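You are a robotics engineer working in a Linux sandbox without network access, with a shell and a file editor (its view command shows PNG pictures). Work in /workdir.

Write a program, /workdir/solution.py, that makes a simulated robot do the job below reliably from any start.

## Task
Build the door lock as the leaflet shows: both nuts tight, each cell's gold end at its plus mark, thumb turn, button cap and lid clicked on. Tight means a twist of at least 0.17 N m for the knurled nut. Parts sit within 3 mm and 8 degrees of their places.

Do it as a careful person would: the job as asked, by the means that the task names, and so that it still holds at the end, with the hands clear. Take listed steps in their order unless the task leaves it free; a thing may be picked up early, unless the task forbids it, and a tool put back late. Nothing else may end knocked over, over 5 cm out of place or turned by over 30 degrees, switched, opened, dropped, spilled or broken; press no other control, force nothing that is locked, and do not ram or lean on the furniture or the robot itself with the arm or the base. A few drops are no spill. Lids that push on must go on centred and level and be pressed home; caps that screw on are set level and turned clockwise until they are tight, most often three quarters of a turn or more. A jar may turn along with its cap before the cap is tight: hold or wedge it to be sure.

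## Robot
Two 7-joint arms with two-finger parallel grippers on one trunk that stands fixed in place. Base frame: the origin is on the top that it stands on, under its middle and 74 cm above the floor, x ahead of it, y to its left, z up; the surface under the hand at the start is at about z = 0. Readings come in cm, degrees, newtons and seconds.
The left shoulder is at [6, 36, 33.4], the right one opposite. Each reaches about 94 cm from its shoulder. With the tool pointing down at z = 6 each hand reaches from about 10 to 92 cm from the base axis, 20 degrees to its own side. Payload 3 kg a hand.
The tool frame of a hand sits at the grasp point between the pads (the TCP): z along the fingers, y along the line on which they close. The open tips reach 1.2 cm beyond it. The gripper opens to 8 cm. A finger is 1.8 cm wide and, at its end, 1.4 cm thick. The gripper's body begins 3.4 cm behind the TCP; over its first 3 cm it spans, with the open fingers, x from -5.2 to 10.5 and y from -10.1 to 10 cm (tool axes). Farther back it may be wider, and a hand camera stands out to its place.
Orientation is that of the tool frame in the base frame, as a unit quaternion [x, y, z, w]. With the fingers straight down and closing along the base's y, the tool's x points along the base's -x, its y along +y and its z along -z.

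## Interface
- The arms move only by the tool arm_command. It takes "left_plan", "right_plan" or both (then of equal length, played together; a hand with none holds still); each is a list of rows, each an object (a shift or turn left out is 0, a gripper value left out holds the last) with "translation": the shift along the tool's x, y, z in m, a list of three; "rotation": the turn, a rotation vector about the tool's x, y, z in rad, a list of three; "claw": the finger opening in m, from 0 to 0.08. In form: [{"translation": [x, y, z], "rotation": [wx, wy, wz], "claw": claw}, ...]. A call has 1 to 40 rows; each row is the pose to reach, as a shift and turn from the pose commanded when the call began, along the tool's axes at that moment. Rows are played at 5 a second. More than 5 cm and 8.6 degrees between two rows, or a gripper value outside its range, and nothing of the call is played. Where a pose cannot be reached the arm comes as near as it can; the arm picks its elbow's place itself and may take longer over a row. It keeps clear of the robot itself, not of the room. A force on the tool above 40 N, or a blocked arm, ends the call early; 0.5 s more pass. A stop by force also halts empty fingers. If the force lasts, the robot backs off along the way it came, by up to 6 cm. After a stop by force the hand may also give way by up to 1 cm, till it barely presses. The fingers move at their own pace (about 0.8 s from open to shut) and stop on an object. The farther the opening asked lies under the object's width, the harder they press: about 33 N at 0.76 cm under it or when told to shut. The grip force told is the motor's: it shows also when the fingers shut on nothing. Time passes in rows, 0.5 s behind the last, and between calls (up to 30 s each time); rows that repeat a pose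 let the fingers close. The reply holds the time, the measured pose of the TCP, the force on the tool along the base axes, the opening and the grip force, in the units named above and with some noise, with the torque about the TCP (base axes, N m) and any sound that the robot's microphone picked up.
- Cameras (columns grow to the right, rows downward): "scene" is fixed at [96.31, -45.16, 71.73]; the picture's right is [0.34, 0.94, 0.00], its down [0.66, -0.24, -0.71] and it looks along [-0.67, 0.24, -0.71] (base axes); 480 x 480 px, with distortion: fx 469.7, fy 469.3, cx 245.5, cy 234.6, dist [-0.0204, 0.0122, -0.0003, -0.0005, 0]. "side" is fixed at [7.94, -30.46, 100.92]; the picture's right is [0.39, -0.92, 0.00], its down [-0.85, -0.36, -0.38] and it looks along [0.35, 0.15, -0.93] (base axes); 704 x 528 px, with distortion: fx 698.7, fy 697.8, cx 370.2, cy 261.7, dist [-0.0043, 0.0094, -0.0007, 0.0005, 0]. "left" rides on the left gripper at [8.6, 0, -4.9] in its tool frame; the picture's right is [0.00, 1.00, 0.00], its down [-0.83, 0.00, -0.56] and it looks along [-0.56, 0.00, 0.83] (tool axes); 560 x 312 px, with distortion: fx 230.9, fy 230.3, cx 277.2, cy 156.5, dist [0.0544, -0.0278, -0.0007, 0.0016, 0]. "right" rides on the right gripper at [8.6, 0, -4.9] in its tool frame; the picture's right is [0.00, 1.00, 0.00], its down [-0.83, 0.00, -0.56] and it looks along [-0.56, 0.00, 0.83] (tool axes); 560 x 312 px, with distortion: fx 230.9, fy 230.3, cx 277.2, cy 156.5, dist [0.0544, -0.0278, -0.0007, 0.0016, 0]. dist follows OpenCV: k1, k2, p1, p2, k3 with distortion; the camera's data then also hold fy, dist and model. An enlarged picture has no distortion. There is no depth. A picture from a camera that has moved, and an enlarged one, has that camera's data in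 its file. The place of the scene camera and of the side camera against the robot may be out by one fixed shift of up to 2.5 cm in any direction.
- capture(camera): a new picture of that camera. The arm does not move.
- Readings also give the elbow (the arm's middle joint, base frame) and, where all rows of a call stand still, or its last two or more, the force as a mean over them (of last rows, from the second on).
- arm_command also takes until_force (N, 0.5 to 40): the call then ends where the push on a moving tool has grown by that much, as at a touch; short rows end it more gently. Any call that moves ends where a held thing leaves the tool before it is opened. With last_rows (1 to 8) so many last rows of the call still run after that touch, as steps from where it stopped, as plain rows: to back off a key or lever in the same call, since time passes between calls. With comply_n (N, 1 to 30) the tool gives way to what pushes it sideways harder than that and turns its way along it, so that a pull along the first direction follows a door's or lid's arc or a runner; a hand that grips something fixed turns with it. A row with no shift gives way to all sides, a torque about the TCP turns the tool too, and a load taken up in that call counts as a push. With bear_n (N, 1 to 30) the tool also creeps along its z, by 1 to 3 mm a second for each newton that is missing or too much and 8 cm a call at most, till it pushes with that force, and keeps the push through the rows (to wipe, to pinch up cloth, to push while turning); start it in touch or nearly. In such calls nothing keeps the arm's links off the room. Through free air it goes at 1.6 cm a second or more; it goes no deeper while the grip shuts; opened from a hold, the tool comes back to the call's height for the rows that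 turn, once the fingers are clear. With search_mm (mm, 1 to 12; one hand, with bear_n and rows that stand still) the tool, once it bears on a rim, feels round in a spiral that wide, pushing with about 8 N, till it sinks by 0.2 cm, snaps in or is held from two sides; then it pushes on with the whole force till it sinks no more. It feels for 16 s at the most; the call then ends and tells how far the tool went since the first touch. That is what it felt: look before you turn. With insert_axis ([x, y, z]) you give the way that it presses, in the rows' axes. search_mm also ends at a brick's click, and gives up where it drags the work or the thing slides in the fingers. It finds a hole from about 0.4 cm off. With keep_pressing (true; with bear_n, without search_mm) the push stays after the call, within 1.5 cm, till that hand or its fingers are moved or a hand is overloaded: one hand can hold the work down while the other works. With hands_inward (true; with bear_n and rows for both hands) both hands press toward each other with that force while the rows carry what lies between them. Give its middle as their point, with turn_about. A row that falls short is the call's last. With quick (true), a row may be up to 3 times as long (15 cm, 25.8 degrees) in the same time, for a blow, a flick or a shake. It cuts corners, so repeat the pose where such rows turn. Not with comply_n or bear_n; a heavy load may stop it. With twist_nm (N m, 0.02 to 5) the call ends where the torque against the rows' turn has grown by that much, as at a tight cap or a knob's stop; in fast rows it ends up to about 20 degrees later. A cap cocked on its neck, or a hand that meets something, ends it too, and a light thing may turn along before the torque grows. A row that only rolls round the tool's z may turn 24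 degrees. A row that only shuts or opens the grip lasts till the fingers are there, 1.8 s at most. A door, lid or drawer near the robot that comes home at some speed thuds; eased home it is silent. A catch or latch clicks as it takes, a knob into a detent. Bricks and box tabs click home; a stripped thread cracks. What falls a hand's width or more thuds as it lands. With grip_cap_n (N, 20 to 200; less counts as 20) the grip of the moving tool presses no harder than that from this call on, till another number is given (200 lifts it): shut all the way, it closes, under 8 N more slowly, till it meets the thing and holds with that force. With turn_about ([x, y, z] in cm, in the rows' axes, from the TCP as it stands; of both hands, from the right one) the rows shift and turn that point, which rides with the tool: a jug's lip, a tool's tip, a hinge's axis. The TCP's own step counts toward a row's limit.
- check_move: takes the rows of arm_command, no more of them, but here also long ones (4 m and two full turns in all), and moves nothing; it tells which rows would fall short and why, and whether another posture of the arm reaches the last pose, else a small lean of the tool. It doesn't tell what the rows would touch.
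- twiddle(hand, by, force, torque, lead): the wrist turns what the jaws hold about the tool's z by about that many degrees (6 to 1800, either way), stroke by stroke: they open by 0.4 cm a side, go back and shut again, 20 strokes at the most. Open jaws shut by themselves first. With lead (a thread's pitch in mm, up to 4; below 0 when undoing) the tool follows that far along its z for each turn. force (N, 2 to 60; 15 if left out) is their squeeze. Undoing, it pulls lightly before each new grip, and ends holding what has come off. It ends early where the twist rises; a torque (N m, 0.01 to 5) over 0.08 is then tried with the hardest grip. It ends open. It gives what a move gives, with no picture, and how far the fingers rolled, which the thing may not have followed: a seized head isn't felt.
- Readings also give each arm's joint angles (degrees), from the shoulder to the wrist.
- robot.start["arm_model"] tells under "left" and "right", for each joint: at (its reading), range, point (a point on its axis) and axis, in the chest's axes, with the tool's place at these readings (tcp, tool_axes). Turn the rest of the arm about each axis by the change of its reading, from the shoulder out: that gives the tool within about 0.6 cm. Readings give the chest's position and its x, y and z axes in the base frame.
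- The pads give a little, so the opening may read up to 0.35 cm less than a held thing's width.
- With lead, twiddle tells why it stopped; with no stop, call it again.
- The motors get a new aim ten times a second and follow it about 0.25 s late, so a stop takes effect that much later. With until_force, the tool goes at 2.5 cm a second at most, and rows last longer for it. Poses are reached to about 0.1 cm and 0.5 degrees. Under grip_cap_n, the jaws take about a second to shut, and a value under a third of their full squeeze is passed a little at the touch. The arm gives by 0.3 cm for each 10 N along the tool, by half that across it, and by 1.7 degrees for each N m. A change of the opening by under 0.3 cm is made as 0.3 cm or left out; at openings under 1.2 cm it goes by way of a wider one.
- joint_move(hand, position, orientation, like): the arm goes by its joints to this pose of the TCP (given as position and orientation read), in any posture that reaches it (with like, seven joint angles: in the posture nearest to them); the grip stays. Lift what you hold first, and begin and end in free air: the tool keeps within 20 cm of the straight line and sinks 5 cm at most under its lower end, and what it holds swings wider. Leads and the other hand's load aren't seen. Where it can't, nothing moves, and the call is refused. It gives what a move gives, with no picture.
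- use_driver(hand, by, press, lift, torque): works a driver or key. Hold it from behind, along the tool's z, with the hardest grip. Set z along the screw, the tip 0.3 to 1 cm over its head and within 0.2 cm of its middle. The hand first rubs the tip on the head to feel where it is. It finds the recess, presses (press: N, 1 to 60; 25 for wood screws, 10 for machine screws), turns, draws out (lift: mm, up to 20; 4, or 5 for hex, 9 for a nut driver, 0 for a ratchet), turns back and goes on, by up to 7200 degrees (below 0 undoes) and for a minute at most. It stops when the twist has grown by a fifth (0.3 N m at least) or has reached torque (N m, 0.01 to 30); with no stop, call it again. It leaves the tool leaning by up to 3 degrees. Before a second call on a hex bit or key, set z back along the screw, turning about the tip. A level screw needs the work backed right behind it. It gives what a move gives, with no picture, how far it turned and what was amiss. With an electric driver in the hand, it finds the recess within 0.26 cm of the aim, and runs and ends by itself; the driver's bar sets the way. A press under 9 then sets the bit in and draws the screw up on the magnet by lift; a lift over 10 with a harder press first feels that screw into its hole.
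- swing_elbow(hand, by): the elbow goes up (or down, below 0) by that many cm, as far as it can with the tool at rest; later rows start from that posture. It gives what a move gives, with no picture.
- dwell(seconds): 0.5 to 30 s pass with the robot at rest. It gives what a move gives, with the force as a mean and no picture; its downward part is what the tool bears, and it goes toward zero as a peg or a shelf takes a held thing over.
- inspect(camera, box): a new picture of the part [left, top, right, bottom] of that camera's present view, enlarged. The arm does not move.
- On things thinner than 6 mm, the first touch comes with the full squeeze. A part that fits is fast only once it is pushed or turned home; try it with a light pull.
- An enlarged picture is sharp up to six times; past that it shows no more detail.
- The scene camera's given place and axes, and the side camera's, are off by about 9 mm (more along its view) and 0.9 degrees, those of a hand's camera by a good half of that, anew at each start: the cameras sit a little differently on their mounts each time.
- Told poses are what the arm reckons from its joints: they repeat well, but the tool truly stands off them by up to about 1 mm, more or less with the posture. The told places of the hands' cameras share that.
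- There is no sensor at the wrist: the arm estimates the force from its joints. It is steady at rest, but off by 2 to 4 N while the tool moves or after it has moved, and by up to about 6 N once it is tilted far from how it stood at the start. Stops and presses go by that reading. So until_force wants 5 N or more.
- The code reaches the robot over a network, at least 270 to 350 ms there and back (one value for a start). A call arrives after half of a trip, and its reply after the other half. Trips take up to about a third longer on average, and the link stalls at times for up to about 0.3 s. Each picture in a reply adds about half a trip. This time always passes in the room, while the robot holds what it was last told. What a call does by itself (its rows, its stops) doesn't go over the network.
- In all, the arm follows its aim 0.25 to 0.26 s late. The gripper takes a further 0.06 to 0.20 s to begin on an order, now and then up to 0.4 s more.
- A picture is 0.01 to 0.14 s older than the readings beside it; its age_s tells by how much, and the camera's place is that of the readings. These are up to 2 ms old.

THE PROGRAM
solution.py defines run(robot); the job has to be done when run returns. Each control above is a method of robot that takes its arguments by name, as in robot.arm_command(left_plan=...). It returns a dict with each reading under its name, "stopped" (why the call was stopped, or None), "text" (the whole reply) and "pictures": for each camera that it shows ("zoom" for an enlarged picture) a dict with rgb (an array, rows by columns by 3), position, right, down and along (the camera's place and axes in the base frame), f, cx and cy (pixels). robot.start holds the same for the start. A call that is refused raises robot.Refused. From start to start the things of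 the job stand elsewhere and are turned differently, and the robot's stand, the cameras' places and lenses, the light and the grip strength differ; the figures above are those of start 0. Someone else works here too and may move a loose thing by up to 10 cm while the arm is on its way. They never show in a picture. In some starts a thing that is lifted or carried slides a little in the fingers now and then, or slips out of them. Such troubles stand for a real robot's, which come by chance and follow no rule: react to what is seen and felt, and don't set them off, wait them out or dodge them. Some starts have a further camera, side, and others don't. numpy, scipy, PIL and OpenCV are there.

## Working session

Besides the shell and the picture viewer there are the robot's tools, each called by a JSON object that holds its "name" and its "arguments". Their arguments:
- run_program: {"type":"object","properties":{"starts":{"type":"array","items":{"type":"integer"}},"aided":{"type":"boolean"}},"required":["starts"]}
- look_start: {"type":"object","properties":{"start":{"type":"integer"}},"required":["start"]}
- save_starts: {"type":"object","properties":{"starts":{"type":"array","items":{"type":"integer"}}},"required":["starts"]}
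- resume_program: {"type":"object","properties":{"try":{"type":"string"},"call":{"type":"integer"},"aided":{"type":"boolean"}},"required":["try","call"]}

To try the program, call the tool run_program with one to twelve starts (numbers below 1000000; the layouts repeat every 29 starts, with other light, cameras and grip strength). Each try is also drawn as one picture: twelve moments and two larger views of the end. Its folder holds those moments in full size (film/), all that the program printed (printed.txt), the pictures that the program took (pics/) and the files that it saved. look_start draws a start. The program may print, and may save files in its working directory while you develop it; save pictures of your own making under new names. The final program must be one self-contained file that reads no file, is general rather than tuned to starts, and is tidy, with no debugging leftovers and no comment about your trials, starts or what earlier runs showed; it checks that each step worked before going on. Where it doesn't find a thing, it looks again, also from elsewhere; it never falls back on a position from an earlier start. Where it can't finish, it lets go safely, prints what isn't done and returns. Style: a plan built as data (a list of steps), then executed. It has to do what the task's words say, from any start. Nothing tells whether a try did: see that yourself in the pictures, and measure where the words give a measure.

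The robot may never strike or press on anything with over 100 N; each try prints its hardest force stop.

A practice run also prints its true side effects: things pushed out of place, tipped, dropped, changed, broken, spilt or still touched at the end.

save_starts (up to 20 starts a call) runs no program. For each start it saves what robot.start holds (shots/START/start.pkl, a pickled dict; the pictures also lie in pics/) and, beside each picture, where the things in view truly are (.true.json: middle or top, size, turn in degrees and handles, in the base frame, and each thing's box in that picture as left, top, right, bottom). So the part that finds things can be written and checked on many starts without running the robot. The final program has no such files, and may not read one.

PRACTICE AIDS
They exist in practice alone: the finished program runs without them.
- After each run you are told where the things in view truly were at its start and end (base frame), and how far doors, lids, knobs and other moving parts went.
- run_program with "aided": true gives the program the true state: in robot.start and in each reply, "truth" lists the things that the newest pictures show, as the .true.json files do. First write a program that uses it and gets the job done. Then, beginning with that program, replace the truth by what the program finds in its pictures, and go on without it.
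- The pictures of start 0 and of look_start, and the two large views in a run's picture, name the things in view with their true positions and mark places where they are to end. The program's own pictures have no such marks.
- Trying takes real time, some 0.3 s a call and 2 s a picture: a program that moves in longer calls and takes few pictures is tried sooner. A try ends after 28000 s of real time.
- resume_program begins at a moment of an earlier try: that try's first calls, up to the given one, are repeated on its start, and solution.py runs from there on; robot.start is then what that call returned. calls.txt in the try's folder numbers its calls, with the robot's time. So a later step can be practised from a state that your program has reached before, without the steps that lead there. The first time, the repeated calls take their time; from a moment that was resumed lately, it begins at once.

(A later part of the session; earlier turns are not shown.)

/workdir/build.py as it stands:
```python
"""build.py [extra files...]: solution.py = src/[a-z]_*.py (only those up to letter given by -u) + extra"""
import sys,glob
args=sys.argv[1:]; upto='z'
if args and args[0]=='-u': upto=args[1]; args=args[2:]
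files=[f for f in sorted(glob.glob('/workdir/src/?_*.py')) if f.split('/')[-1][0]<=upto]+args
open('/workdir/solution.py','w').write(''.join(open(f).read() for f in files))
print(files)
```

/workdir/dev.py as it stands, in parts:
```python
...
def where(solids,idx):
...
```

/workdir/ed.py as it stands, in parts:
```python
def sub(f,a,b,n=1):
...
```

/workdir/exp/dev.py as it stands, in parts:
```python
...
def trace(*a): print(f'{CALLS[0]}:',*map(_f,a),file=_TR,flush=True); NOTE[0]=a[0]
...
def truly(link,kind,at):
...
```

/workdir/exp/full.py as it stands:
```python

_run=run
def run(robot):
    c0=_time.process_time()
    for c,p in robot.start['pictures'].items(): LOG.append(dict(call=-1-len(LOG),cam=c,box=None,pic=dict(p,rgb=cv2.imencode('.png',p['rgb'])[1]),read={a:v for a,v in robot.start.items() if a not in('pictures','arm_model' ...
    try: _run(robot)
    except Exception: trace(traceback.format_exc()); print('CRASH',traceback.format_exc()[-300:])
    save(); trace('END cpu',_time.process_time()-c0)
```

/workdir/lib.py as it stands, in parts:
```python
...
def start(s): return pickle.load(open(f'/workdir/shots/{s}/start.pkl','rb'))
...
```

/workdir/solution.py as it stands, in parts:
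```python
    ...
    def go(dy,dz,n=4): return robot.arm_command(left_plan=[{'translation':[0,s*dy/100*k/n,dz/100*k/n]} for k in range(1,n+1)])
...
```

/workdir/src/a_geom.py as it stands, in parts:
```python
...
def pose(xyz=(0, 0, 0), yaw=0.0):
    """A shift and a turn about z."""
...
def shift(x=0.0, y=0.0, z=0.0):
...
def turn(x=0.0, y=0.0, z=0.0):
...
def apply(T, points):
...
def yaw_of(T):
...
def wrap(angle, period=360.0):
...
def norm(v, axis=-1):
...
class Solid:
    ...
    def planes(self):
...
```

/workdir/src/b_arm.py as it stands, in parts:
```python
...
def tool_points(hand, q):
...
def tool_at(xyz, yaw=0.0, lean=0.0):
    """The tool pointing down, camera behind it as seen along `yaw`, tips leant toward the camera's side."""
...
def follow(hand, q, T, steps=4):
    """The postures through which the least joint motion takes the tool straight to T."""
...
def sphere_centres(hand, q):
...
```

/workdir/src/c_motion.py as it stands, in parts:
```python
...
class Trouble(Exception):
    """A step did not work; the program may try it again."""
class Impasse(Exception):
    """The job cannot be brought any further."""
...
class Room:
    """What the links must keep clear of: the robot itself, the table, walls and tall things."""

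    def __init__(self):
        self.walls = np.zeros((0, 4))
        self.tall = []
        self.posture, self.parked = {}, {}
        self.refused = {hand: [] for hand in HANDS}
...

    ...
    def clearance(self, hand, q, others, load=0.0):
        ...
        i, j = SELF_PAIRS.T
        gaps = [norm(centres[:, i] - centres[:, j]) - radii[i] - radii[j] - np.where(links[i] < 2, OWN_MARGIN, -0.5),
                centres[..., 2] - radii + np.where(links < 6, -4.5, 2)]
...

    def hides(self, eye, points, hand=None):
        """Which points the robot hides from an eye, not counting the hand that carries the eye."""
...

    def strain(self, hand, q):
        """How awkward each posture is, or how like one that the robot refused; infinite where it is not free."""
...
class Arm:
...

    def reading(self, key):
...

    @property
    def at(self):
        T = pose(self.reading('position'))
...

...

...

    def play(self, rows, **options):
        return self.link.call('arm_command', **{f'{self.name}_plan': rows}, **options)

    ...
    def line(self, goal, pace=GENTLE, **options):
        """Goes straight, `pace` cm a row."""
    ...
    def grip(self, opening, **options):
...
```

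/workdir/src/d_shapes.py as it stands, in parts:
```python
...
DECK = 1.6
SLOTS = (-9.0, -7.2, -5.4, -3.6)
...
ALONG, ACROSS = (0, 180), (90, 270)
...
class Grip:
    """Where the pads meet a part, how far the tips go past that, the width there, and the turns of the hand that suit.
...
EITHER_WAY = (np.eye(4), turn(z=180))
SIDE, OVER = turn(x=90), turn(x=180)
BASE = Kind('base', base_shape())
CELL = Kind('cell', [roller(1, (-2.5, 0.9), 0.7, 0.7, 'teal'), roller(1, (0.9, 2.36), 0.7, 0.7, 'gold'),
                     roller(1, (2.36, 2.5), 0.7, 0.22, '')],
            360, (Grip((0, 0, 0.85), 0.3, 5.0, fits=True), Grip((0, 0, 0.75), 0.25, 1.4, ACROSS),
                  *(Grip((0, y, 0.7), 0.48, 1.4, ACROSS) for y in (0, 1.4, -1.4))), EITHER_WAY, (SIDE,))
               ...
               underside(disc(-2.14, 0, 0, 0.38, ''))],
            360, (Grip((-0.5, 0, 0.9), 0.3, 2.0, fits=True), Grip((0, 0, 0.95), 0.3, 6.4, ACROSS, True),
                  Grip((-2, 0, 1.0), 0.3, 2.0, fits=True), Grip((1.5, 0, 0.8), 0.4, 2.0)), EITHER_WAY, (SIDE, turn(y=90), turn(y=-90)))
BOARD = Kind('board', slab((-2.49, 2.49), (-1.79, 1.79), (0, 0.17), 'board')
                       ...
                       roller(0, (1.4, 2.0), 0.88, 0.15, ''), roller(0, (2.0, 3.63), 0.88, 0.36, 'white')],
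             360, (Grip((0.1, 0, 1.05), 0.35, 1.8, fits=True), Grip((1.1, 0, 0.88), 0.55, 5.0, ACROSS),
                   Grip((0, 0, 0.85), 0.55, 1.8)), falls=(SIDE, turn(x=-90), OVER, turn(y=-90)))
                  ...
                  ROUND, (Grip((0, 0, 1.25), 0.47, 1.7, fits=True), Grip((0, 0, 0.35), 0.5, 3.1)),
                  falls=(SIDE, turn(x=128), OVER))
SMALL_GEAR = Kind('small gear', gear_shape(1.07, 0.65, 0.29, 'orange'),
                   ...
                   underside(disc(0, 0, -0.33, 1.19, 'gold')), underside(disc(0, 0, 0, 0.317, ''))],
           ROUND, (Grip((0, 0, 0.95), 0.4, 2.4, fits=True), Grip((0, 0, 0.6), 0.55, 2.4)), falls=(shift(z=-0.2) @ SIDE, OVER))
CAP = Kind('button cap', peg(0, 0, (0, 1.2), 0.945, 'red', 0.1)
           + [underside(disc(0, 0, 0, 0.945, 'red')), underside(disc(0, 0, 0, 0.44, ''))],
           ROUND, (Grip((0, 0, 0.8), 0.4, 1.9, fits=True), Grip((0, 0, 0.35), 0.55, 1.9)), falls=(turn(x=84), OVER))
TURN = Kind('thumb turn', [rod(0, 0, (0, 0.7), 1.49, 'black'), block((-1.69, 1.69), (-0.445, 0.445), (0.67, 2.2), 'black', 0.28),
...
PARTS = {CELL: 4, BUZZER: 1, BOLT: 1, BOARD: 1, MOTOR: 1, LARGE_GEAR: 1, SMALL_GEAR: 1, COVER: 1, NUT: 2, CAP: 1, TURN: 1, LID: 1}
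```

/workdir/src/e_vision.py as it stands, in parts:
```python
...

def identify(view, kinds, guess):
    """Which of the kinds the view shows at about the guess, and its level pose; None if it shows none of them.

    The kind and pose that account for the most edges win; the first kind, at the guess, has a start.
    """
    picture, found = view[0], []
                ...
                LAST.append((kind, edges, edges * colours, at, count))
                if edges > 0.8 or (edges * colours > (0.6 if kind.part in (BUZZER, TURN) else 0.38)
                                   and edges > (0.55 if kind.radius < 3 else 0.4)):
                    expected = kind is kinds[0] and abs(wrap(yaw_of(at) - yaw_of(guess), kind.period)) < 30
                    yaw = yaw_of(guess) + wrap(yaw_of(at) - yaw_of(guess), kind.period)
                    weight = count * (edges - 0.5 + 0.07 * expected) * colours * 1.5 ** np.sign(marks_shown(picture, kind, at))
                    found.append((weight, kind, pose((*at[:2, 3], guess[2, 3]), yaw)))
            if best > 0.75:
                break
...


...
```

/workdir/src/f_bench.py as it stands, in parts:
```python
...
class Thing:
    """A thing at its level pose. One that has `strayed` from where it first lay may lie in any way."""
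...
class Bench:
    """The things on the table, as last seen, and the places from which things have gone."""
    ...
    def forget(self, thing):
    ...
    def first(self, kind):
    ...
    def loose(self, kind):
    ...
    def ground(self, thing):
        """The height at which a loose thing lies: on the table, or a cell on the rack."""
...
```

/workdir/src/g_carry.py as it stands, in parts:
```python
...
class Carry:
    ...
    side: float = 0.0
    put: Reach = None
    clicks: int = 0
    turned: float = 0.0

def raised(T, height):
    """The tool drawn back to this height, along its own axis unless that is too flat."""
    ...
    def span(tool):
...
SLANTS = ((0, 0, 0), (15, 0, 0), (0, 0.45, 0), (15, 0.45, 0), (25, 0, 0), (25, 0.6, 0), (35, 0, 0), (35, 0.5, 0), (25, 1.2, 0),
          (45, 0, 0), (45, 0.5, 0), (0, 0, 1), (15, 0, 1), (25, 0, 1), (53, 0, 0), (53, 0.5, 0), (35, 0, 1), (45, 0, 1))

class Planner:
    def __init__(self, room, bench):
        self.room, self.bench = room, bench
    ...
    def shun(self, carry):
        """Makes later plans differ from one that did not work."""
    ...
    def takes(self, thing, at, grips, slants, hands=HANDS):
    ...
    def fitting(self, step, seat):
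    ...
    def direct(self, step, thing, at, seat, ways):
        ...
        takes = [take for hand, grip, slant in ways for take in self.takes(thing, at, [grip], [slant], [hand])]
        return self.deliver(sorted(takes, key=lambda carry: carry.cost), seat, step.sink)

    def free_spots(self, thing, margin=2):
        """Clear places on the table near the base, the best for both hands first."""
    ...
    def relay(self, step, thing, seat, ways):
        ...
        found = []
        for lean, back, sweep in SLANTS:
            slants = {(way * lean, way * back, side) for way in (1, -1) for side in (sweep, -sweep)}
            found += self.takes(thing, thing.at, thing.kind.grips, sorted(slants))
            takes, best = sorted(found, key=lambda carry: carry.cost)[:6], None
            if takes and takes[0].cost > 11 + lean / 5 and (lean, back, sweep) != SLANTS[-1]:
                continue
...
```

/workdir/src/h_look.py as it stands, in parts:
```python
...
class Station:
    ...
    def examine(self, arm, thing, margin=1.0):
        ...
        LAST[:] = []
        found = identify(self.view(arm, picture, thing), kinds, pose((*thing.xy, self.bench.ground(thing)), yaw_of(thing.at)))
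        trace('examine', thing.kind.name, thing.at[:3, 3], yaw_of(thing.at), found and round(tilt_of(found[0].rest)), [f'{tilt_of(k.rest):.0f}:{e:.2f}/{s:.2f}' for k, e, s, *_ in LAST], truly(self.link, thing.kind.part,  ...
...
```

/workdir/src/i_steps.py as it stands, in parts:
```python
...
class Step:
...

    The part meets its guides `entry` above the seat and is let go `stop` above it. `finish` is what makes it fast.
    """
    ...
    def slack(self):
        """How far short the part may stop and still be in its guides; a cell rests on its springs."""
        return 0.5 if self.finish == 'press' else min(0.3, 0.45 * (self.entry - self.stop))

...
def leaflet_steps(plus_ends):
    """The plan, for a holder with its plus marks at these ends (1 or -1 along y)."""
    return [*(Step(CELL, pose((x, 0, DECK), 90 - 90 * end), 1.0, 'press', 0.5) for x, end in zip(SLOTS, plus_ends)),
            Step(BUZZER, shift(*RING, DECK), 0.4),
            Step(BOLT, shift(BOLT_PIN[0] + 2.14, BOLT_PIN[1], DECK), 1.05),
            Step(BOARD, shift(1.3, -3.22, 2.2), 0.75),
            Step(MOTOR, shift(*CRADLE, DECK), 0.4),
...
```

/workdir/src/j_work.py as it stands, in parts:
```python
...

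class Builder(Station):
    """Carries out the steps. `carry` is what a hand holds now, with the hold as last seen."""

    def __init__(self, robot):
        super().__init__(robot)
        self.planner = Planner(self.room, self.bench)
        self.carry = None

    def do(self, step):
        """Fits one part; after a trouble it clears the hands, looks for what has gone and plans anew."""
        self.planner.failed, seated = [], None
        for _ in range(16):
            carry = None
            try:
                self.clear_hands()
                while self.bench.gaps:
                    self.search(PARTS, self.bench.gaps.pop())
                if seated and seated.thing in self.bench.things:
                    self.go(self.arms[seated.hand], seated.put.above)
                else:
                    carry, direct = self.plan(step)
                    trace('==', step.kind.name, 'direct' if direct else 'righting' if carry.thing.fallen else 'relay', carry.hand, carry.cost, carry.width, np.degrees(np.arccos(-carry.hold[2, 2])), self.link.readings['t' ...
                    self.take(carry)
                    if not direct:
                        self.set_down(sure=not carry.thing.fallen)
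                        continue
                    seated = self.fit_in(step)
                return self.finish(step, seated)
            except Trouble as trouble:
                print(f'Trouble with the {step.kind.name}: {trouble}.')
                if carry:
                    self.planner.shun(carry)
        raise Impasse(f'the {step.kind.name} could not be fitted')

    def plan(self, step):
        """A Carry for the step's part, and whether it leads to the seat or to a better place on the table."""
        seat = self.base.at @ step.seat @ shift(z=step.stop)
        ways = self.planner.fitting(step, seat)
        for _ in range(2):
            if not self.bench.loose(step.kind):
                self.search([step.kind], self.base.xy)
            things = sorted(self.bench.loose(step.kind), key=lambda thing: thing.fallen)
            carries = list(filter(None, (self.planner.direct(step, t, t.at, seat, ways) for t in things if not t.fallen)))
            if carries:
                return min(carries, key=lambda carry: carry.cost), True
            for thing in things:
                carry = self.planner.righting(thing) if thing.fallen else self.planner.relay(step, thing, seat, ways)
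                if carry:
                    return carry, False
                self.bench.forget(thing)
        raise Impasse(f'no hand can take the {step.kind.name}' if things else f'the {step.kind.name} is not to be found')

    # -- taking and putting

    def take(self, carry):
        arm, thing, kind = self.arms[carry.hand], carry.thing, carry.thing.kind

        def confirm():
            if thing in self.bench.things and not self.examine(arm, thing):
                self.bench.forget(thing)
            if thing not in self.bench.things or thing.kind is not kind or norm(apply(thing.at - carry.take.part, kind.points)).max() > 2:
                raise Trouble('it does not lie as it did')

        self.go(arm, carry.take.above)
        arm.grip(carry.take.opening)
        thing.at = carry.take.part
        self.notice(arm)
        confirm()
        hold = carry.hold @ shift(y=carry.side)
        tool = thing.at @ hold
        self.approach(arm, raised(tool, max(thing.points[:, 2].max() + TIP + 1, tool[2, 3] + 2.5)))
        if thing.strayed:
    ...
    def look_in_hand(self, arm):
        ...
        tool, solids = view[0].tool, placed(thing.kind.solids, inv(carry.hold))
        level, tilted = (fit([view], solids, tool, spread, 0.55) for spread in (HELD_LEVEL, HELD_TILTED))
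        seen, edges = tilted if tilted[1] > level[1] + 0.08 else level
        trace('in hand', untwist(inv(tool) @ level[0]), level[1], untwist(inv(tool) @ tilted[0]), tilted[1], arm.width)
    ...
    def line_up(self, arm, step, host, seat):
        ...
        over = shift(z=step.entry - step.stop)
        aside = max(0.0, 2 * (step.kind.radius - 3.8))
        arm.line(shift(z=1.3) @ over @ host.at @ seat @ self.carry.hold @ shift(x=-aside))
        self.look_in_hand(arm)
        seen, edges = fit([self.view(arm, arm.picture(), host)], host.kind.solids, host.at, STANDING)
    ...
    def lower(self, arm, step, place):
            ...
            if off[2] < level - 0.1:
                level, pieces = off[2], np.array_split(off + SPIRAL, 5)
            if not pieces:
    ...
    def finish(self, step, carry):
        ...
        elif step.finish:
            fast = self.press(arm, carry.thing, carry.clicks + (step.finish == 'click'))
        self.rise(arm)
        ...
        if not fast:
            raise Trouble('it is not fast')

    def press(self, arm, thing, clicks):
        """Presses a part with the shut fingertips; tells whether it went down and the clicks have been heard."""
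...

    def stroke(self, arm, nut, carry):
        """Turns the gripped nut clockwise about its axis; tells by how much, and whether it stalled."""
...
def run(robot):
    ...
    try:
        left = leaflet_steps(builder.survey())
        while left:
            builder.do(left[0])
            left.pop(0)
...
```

View /workdir/view/a.png

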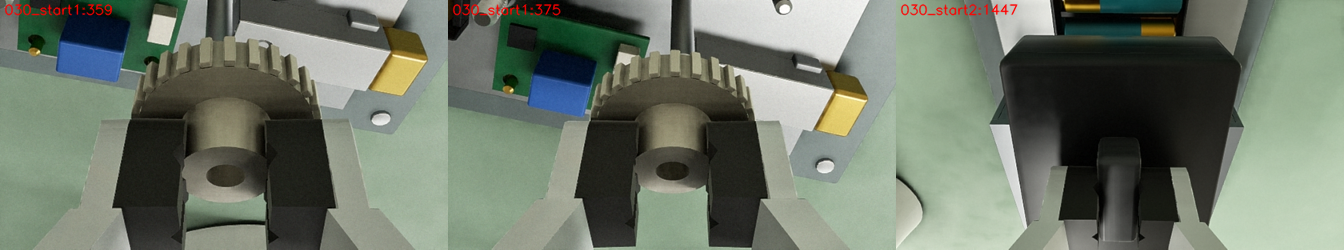

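```bash
cd /workdir && cp -r src src_v4 && python - <<'E'
from ed import *
# --- shapes
sub('src/d_shapes.py',"""            360, (Grip((-0.5, 0, 0.9), 0.3, 2.0, fits=True), Grip((0, 0, 0.95), 0.3, 6.4, ACROSS, True),
                  Grip((-2, 0, 1.0), 0.3, 2.0, fits=True), Grip((1.5, 0, 0.8), 0.4, 2.0)), EITHER_WAY, (SIDE, turn(y=90), turn(y=-90)))""",
"""            360, (Grip((-0.65, 0, 0.7), 0.4, 2.0, fits=True), Grip((-0.5, 0, 0.9), 0.3, 2.0, fits=True),
                  Grip((0, 0, 0.95), 0.3, 6.4, ACROSS, True), Grip((-2, 0, 1.0), 0.3, 2.0, fits=True), Grip((1.5, 0, 0.7), 0.4, 2.0)),
            EITHER_WAY, (SIDE, turn(y=90), turn(y=-90)))""")
sub('src/d_shapes.py',"Grip((0, 0, 0.85), 0.3, 5.0, fits=True)","Grip((0, 0, 0.75), 0.35, 5.0, fits=True)")
sub('src/d_shapes.py',"Grip((0.1, 0, 1.05), 0.35, 1.8, fits=True)","Grip((0.1, 0, 1.0), 0.4, 1.8, fits=True)")
sub('src/d_shapes.py',"Grip((0, 0, 0.95), 0.4, 2.4, fits=True)","Grip((0, 0, 0.85), 0.45, 2.4, fits=True)")
sub('src/d_shapes.py',"Grip((0, 0, 0.8), 0.4, 1.9, fits=True)","Grip((0, 0, 0.7), 0.42, 1.9, fits=True)")
sub('src/d_shapes.py',"turn(x=128)","turn(x=124)")
# --- steps
span('src/i_steps.py','    The part meets its guides','    @property\n    def slack','''    The part meets its guides `entry` above the seat and is let go `stop` above it. `finish` is what makes it fast,
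    and `spots` are the places along its y at which it is pressed, one after the other.
    """
    kind: Kind
    seat: np.ndarray
    entry: float
    finish: str = ''
    stop: float = 0.0
    spots: tuple = (0.0,)

''')
sub('src/i_steps.py',"""    \"\"\"The plan, for a holder with its plus marks at these ends (1 or -1 along y).\"\"\"
    return [*(Step(CELL, pose((x, 0, DECK), 90 - 90 * end), 1.0, 'press', 0.5) for x, end in zip(SLOTS, plus_ends)),""",
"""    \"\"\"The plan, for a holder with its plus marks at these ends (1 or -1 along y).

    A cell is pressed down at its plus end first, so that the nub does not catch on the holder's wall.
    \"\"\"
    return [*(Step(CELL, pose((x, 0, DECK), 90 - 90 * end), 1.0, 'press', 0.65, (2.9, -2.9)) for x, end in zip(SLOTS, plus_ends)),""")
sub('src/i_steps.py',"return 0.5 if self.finish == 'press'","return 0.35 if self.finish == 'press'")
# --- press
sub('src/j_work.py',"            fast = self.press(arm, carry.thing, carry.clicks + (step.finish == 'click'))",
"            fast = all(self.press(arm, carry.thing, spot, carry.clicks + (step.finish == 'click')) for spot in step.spots)")
span('src/j_work.py','    def press(self','    def stroke(','''    def press(self, arm, thing, spot, clicks):
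        """Presses a part with the shut fingertips; tells whether it went down and the clicks have been heard."""
        top = tool_at(apply(thing.at, [0, spot, thing.kind.height + TIP]), yaw_of(arm.aim @ POINTING_DOWN))
        over = shift(z=1.2) @ top
        if arm.width > 0.3:
            arm.line(raised(arm.aim, over[2, 3]))
            arm.grip(0)
        arm.line(over, 1)
        for across, force in ((0, 24), (0.4, 30), (-0.4, 30), (0, 35)):
            arm.line(top @ shift(across, 0, 1.5), 0.1, until_force=force)
            down = (arm.at - top)[2, 3] < 0.32 and self.link.clicks >= clicks
            trace('pressed', (arm.at - top)[:3, 3], arm.reading('force'), self.link.clicks - clicks, truly(self.link, thing.kind, thing.at))
            arm.line(over)
            if down:
                return True
        return False

''')
# --- in hand
sub('src/j_work.py',"""        level, tilted = (fit([view], solids, tool, spread, 0.55) for spread in (HELD_LEVEL, HELD_TILTED))
""","""        level, tilted = (max((fit([view], solids, tool, spread, 0.5, tool @ shift(z=slid)) for slid in (0, 0.45)),
                             key=lambda found: found[1]) for spread in (HELD_LEVEL, HELD_TILTED))
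""")
# --- aside
sub('src/j_work.py',"""        aside = max(0.0, 2 * (step.kind.radius - 3.8))
        arm.line(shift(z=1.3) @ over @ host.at @ seat @ self.carry.hold @ shift(x=-aside))
""","""        tool = shift(z=1.3) @ over @ host.at @ seat @ self.carry.hold
        aside = next((x for x in np.arange(2 * step.kind.radius - 7.6, 0, -1.5) if arm.can_reach(tool @ shift(-x))), 0)
        arm.line(tool @ shift(-aside))
""")
sub('src/c_motion.py','''    def play(self''','''    def can_reach(self, goal):
        return self.room.strain(self.name, follow(self.name, self.q, goal)[1:]).max() < np.inf

    def play(self''')
# --- spiral about the aim at first
sub('src/j_work.py',"level, pieces = off[2], np.array_split(off + SPIRAL, 5)","level, pieces = off[2], np.array_split(off * [level < np.inf, level < np.inf, 1] + SPIRAL, 5)")
# --- daring
sub('src/c_motion.py','''    """What the links must keep clear of: the robot itself, the table, walls and tall things."""
''','''    """What the links must keep clear of: the robot itself, the table, walls and tall things.

    The robot stops short of itself unasked, so where there is no other way that margin may be cut by `daring`.
    """
''')
sub('src/c_motion.py',"        self.tall = []\n","        self.tall, self.daring = [], 0.0\n")
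span('src/c_motion.py',"        gaps = [norm(centres[:, i]","    def hides(","""        own = [norm(centres[:, i] - centres[:, j]) - radii[i] - radii[j] - np.where(links[i] < 2, OWN_MARGIN, -0.5)]
        gaps = [centres[..., 2] - radii + np.where(links < 6, -4.5, 2)]
        for shoulder in SHOULDER.values():
            outer = centres[:, links >= 2]
            beyond = np.stack([norm((outer - shoulder)[..., :2]), outer[..., 2]], -1) - FOOT_ZONE
            own.append(norm(beyond.clip(0)) + beyond.max(-1).clip(None, 0) - radii[links >= 2])
        if load:
            centres = np.concatenate([centres, tool_points(hand, q)[:, None]], 1)
            radii, links = np.r_[radii, load], np.r_[links, 6]
        fixed = STAND_SPHERES
        if OTHER[hand] in others:
            other = sphere_centres(OTHER[hand], others[OTHER[hand]][None])[0]
            fixed = np.vstack([fixed, np.c_[other, SPHERES[:, 3] + OWN_MARGIN]])
        outer = links >= 2
        apart = cdist(centres[:, outer].reshape(-1, 3), fixed[:, :3]) - fixed[:, 3]
        own.append(apart.min(1).reshape(len(q), -1) - radii[outer])
        gaps += [centres[:, outer] @ wall[:3] + wall[3] - radii[outer] for wall in self.walls]
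        gaps += [(centres @ s.planes[:, :3].T + s.planes[:, 3]).max(-1) - radii for s in self.tall]
        return np.minimum(np.hstack(own).min(1) + self.daring, np.hstack(gaps).min(1))

""")
# --- planner
sub('src/g_carry.py','''class Planner:
''','''def either_way(lean, back, sweep):
    return sorted({(way * lean, way * back, side) for way in (1, -1) for side in (sweep, -sweep)})


class Planner:
''')
sub('src/g_carry.py',"""        for lean, back, sweep in SLANTS:
            slants = {(way * lean, way * back, side) for way in (1, -1) for side in (sweep, -sweep)}
            found += self.takes(thing, thing.at, thing.kind.grips, sorted(slants))
""","""        for slant in SLANTS:
            found += self.takes(thing, thing.at, thing.kind.grips, either_way(*slant))
""")
sub('src/g_carry.py',"takes[0].cost > 11 + lean / 5 and (lean, back, sweep) != SLANTS[-1]","takes[0].cost > 11 + slant[0] / 5 and slant != SLANTS[-1]")
sub('src/g_carry.py','''    def free_spots(''','''    def shut_in(self, step, earlier):
        """The loose parts for a step that no hand could take with ease once the earlier steps are done."""
        base = self.bench.first(BASE)
        grown = Planner(self.room, Bench([base, *(Thing(done.kind, base.at @ done.seat) for done in earlier)]))
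        return [thing for thing in self.bench.loose(step.kind) if not thing.fallen
                and not any(grown.takes(thing, thing.at, thing.kind.grips, either_way(*slant)) for slant in SLANTS[:4])]

    def free_spots(''')
sub('src/f_bench.py',"""    def __init__(self):
        self.things, self.gaps = [], []""","""    def __init__(self, things=()):
        self.things, self.gaps = list(things), []""")
span('src/j_work.py','''class Builder(Station):''','''    # -- taking and putting''','''class Builder(Station):
    """Carries out the steps.

    `carry` is what a hand holds now, with the hold as last seen; `tried` is the newest plan, and `seated` the one that
    has brought the present step's part into its seat.
    """

    def __init__(self, robot):
        super().__init__(robot)
        self.planner = Planner(self.room, self.bench)
        self.carry = self.tried = self.seated = None

    def persist(self, step, work, tries):
        """Repeats work on a step till it is done; after a trouble it clears the hands and looks for what has gone."""
        self.planner.failed, self.seated = [], None
        for _ in range(tries):
            self.tried = None
            try:
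                self.clear_hands()
                while self.bench.gaps:
                    self.search(PARTS, self.bench.gaps.pop())
                if work():
                    return True
            except Trouble as trouble:
                print(f'Trouble with the {step.kind.name}: {trouble}.')
                if self.tried:
                    self.planner.shun(self.tried)
        return False

    def make_way(self, steps):
        """Moves the parts that the growing lock would shut in to a better place, while it is still low."""
        def fetch(step, earlier):
            self.room.daring = 0.0
            carry, _ = self.plan(step, self.planner.shut_in(step, earlier), early=True)
            if carry:
                self.take(carry)
                self.set_down(sure=True)
            return not carry

        for k, step in enumerate(steps):
            self.persist(step, partial(fetch, step, steps[:k]), 5)

    def do(self, step):
        if not self.persist(step, partial(self.advance, step), 20):
            raise Impasse(f'the {step.kind.name} could not be fitted')

    def advance(self, step):
        """Brings a step's part to a better place on the table, or into its seat; tells whether it is fitted."""
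        if self.seated and self.seated.thing in self.bench.things:
            self.go(self.arms[self.seated.hand], self.seated.put.above)
            return self.finish(step, self.seated)
        self.search([step.kind], self.base.xy)
        things = self.bench.loose(step.kind)
        if not things:
            raise Impasse(f'the {step.kind.name} is not to be found')
        carry, direct = self.plan(step, things)
        if not carry:
            for thing in things:
                self.bench.forget(thing)
            raise Trouble('no hand can take it')
        self.take(carry)
        if not direct:
            return self.set_down(sure=not carry.thing.fallen)
        self.seated = self.fit_in(step)
        return self.finish(step, self.seated)

    def plan(self, step, things, early=False):
        """A Carry for one of these things, and whether it leads to the seat or to a better place on the table."""
        seat = self.base.at @ step.seat @ shift(z=step.stop)
        for self.room.daring in (0.0, 0.8, 1.6) if things else ():
            ways = self.planner.fitting(step, seat)
            direct = [self.planner.direct(step, thing, thing.at, seat, ways) for thing in things if not (early or thing.fallen)]
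            other = (self.planner.righting(thing) if thing.fallen else self.planner.relay(step, thing, seat, ways)
                     for thing in sorted(things, key=lambda thing: thing.fallen))
            self.tried = min(filter(None, direct), key=lambda carry: carry.cost) if any(direct) else next(filter(None, other), None)
            if self.tried:
                carry = self.tried; trace('==', step.kind.name, 'direct' if any(direct) else 'righting' if carry.thing.fallen else 'relay', carry.hand, carry.cost, carry.width, np.degrees(np.arccos(-carry.hold[2, 2])), self.link.readings['t'], 'daring', self.room.daring, 'early' * early)
                break
        return self.tried, self.tried and any(direct)

''')
sub('src/j_work.py',"""            raise Trouble('it is not fast')
""","""            raise Trouble('it is not fast')
        return True
""")
sub('src/j_work.py',"""        left = leaflet_steps(builder.survey())
""","""        left = leaflet_steps(builder.survey())
        builder.make_way(left)
""")
E
head -24 src/a_geom.py
```

```text
"""Builds the door lock of the leaflet with two arms and their hand cameras.

Lengths are in cm and angles in degrees unless a name says otherwise. A pose is a 4 x 4 matrix.
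"""
import itertools
from contextlib import suppress
from dataclasses import dataclass, replace
from functools import cache, cached_property

import cv2
import numpy as np
from scipy import ndimage
from scipy.spatial import ConvexHull
from scipy.spatial.distance import cdist
from scipy.spatial.transform import Rotation


# ---------------------------------------------------------------- poses

def pose(xyz=(0, 0, 0), yaw=0.0):
    """A shift and a turn about z."""
    c, s = np.cos(np.radians(yaw)), np.sin(np.radians(yaw))
    return np.array([[c, -s, 0, xyz[0]], [s, c, 0, xyz[1]], [0, 0, 1, xyz[2]], [0, 0, 0, 1.0]])
```

```bash
cd /workdir && python - <<'E'
from ed import *
sub('src/a_geom.py',"import cache, cached_property","import cache, cached_property, partial")
span('src/j_work.py','''        self.search([step.kind], self.base.xy)
        things = self.bench.loose''','''    # -- taking and putting''','''        for _ in range(2):
            if not self.bench.loose(step.kind):
                self.search([step.kind], self.base.xy)
            things = self.bench.loose(step.kind)
            carry = self.plan(step, things)
            if carry:
                break
            for thing in things:
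                self.bench.forget(thing)
        else:
            raise Impasse(f'no hand can take the {step.kind.name}' if things else f'the {step.kind.name} is not to be found')
        self.take(carry)
        if not carry.direct:
            return self.set_down(sure=not carry.thing.fallen)
        self.seated = self.fit_in(step)
        return self.finish(step, self.seated)

    def plan(self, step, things, early=False):
        """A Carry for one of these things: to the seat, or else, or if it is too early, to a better place on the table."""
        seat = self.base.at @ step.seat @ shift(z=step.stop)
        for daring in (0.0, 0.8, 1.6) if things else ():
            self.room.daring = daring
            ways = self.planner.fitting(step, seat)
            direct = (self.planner.direct(step, thing, thing.at, seat, ways) for thing in things if not (early or thing.fallen))
            other = (self.planner.righting(thing) if thing.fallen else self.planner.relay(step, thing, seat, ways)
                     for thing in sorted(things, key=lambda thing: thing.fallen))
            self.tried = min(filter(None, direct), key=lambda carry: carry.cost, default=None) or next(filter(None, other), None)
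            if self.tried:
                carry = self.tried; trace('==', step.kind.name, 'direct' if carry.direct else 'righting' if carry.thing.fallen else 'relay', carry.hand, carry.cost, carry.width, np.degrees(np.arccos(-carry.hold[2, 2])), self.link.readings['t'], 'daring', self.room.daring, 'early' * early)
                return self.tried
        return None

''')
sub('src/j_work.py',"carry, _ = self.plan(step, self.planner.shut_in","carry = self.plan(step, self.planner.shut_in")
sub('src/g_carry.py',"""        return self.deliver(sorted(takes, key=lambda carry: carry.cost), seat, step.sink)
""","""        carry = self.deliver(sorted(takes, key=lambda carry: carry.cost), seat, step.sink)
        return carry and replace(carry, direct=True)
""")
sub('src/g_carry.py',"""    put: Reach = None
""","""    put: Reach = None
    direct: bool = False
""")
sub('src/e_vision.py','def identify(view, kinds, guess):','def identify(view, kinds, guess, known):')
sub('src/e_vision.py',"""the first kind, at the guess, has a start.
""","""the first kind, at the guess, has a start, and needs
    less proof if it is `known` to have lain there.
""")
span('src/e_vision.py',"                if edges > 0.8 or (edges","                    yaw = yaw_of(guess) + wrap","""                expected = kind is kinds[0] and abs(wrap(yaw_of(at) - yaw_of(guess), kind.period)) < 30
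                ease = 0.75 if known and expected and norm((at - guess)[:2, 3]) < 0.8 else 1
                if edges > 0.8 or (edges * colours > ease * (0.6 if kind.part in (BUZZER, TURN) else 0.38)
                                   and edges > (0.52 if kind.radius < 3 else 0.4)):
""")
sub('src/h_look.py',"        found = identify(self.view(arm, picture, thing), kinds, pose((*thing.xy, self.bench.ground(thing)), yaw_of(thing.at)))",
"""        guess = pose((*thing.xy, self.bench.ground(thing)), yaw_of(thing.at))
        found = identify(self.view(arm, picture, thing), kinds, guess, thing in self.bench.things)""")
E
cat > t_plan2.py <<'E'
from t_plan import *
def tag(c): return f'{c.hand[0]}{c.cost:.0f}'+(f'/{np.degrees(np.arccos(-c.hold[2,2])):.0f}' if c.hold[2,2]>-.999 else '')+('s' if c.side else '')+('!'*round(room.daring/.8))
def trace(*a): pass
for s in map(int,sys.argv[1:]):
    t=time.time(); B,room,bench=world(s); b=Builder.__new__(Builder); b.room,b.bench=room,bench; b.planner=pl=Planner(room,bench); b.link=type('L',(),{'readings':{'t':0}})
    print(s,B[:2,3].round(),yaw_of(B).round(),end=': '); steps=leaflet_steps((1,-1,1,-1))
    for k,st in enumerate(steps):
        for _ in range(4):
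            room.daring=0; L=pl.shut_in(st,steps[:k]); c=b.plan(st,L,True)
            if L: print(f'({st.kind.name} {tag(c) if c else "NO"})',end=' ')
            if not c: break
            c.thing.at=c.put.part
    for st in steps:
        L=bench.loose(st.kind)
        if not L: print(st.kind.name,'?',end=', '); continue
        for _ in range(3):
            c=b.plan(st,L)
            if not c: print(f'[{st.kind.name.upper()} {L[0].xy.round()}]',end=' '); th=L[0]; break
            th=c.thing; print(tag(c)+(f'~{c.put.roll}' if st.sink else '')+(f'g{c.width}z{c.hold[2,3]:.1f}' if st.kind is BOLT else '') if c.direct else '<'+tag(c)+'>',end=' ' if c.direct else ''); th.at=c.put.part
            if c.direct: break
        th.at=B@st.seat; th.fitted=True
    print(round(time.time()-t),flush=True)
E
(python t_plan2.py 9 2 11 0 1 28 > o1.txt 2>&1 &) ; python t_plan2.py 22 10 8 15 27 > o2.txt 2>&1; sleep 20; cat o1.txt o2.txt
```

```text
9 [ 26. -19.] -90.0: Traceback (most recent call last):
  File "/workdir/t_plan2.py", line 9, in <module>
    room.daring=0; L=pl.shut_in(st,steps[:k]); c=b.plan(st,L,True)
                                                 ~~~~~~^^^^^^^^^^^
  File "/workdir/src/j_work.py", line 95, in plan
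    carry = self.tried; trace('==', step.kind.name, 'direct' if carry.direct else 'righting' if carry.thing.fallen else 'relay', carry.hand, carry.cost, carry.width, np.degrees(np.arccos(-carry.hold[2, 2])), self.link.readings['t'], 'daring', self.room.daring, 'early' * early)
                        ^^^^^
NameError: name 'trace' is not defined. Did you forget to import 'trace'?
22 [ 26. -19.] -90.0: Traceback (most recent call last):
  File "/workdir/t_plan2.py", line 9, in <module>
    room.daring=0; L=pl.shut_in(st,steps[:k]); c=b.plan(st,L,True)
                                                 ~~~~~~^^^^^^^^^^^
  File "/workdir/src/j_work.py", line 95, in plan
    carry = self.tried; trace('==', step.kind.name, 'direct' if carry.direct else 'righting' if carry.thing.fallen else 'relay', carry.hand, carry.cost, carry.width, np.degrees(np.arccos(-carry.hold[2, 2])), self.link.readings['t'], 'daring', self.room.daring, 'early' * early)
                        ^^^^^
NameError: name 'trace' is not defined. Did you forget to import 'trace'?
```

```bash
cd /workdir && sed -i '/^def trace/d' t_plan2.py && echo 'def trace(*a): pass' >> lib.py && (python t_plan2.py 9 2 11 0 1 28 > o1.txt 2>&1 &) ; python t_plan2.py 22 10 8 15 27 > o2.txt 2>&1; sleep 30; cat o1.txt o2.txt
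```

```text
9 [ 26. -19.] -90.0: (nut r23/35) (button cap l26/15!) l14 l16 l17 <l13>l16 l9 <l11/15>l12g6.4z1.8 l6 <r13>l12 <r6>l6 l8 <r13>l11 l7~90 <l11/15>l5~150 l7 <r11>l5 l4 50
2 [ 31. -24.] -90.0: (buzzer l23/15s) (nut r16/25) (thumb turn l12/15) l13 l13 l13 l15 l8 <r12/15>l10g2.0z1.5 l7 l10 l7 <r6>l7 <r6>l4 l7~90 <r10/15>l5~150 <r14/15>l7 l7 <r6>l4 56
11 [ 25. -19.] -90.0: (nut l18/15) l14 l16 l19 <l11>l14 l8 <l13/15>l12g6.4z1.8 l7 <l11>l10 <r6>l6 l16 <r6>l4 l7~90 <r13>l5~150 l7 <r10>l5 l4 25
0 [ 31. -16.] -45.0: l13 l15 l16 l19 l7 l8g2.0z1.5 l7 <r19/15>l11 l9 r14 r11 <r7>l7~90 r6~150 <r8>l7 l4 l9 18
22 [ 26. -19.] -90.0: (bolt l25/25) (large gear l15/25s) (nut r15/25) l13 l15 l16 l15 <r7>l7 l11g6.4z1.8 l6 <r7>l10 l6 l8 <r11>l4 l8~90 l6~150 l7 <r9>l5 l5 30
10 [ 26. -19.] -90.0: l14 l15 l14 <l9>l14 buzzer ?, <l16/15>l12g6.4z1.8 <l11>l5 l11 <r6>l6 l6 <r5>l4 l8~90 <r11/15>l5~150 <l10/15>l7 <r12>l5 l4 21
8 [40. 26.] -135.0: l14 l17 l17 <l13>r17 r8 r8g2.0z1.5 <l6>r5 r15 l12 l30 r4 r7~90 l10~150 r8 r8 r5 22
15 [ 31. -16.] -45.0: (small gear l21/25) <r10>l15 <r18>l25 <r16>l16 <r13>l15 l7 l10g6.4z1.8 l5 r18 r18 l7 r11 <r8>l7~90 r6~150 l9 <l11>l7 l4 25
27 [ 31. -16.] -45.0: l14 l27 <r15/15>l14 <r13>l15 l8 <r9>l9g2.0z1.5 <r12>l8 <l12>l10 r12 l9 r10 <l12/15>l7~90 r7~150 l7 l5 l4 24
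```

```bash
cd /workdir && df -h . | tail -1; rm -f runs/00*/log.pkl runs/01[0-4]*/log.pkl; rm -rf runs/0[012]*/pics; df -h . | tail -1; python build.py exp/dev.py exp/full.py >/dev/null
```

```text
/dev/vda        252G  5.0G   77G   7% /
/dev/vda        252G  3.6G   78G   5% /
```

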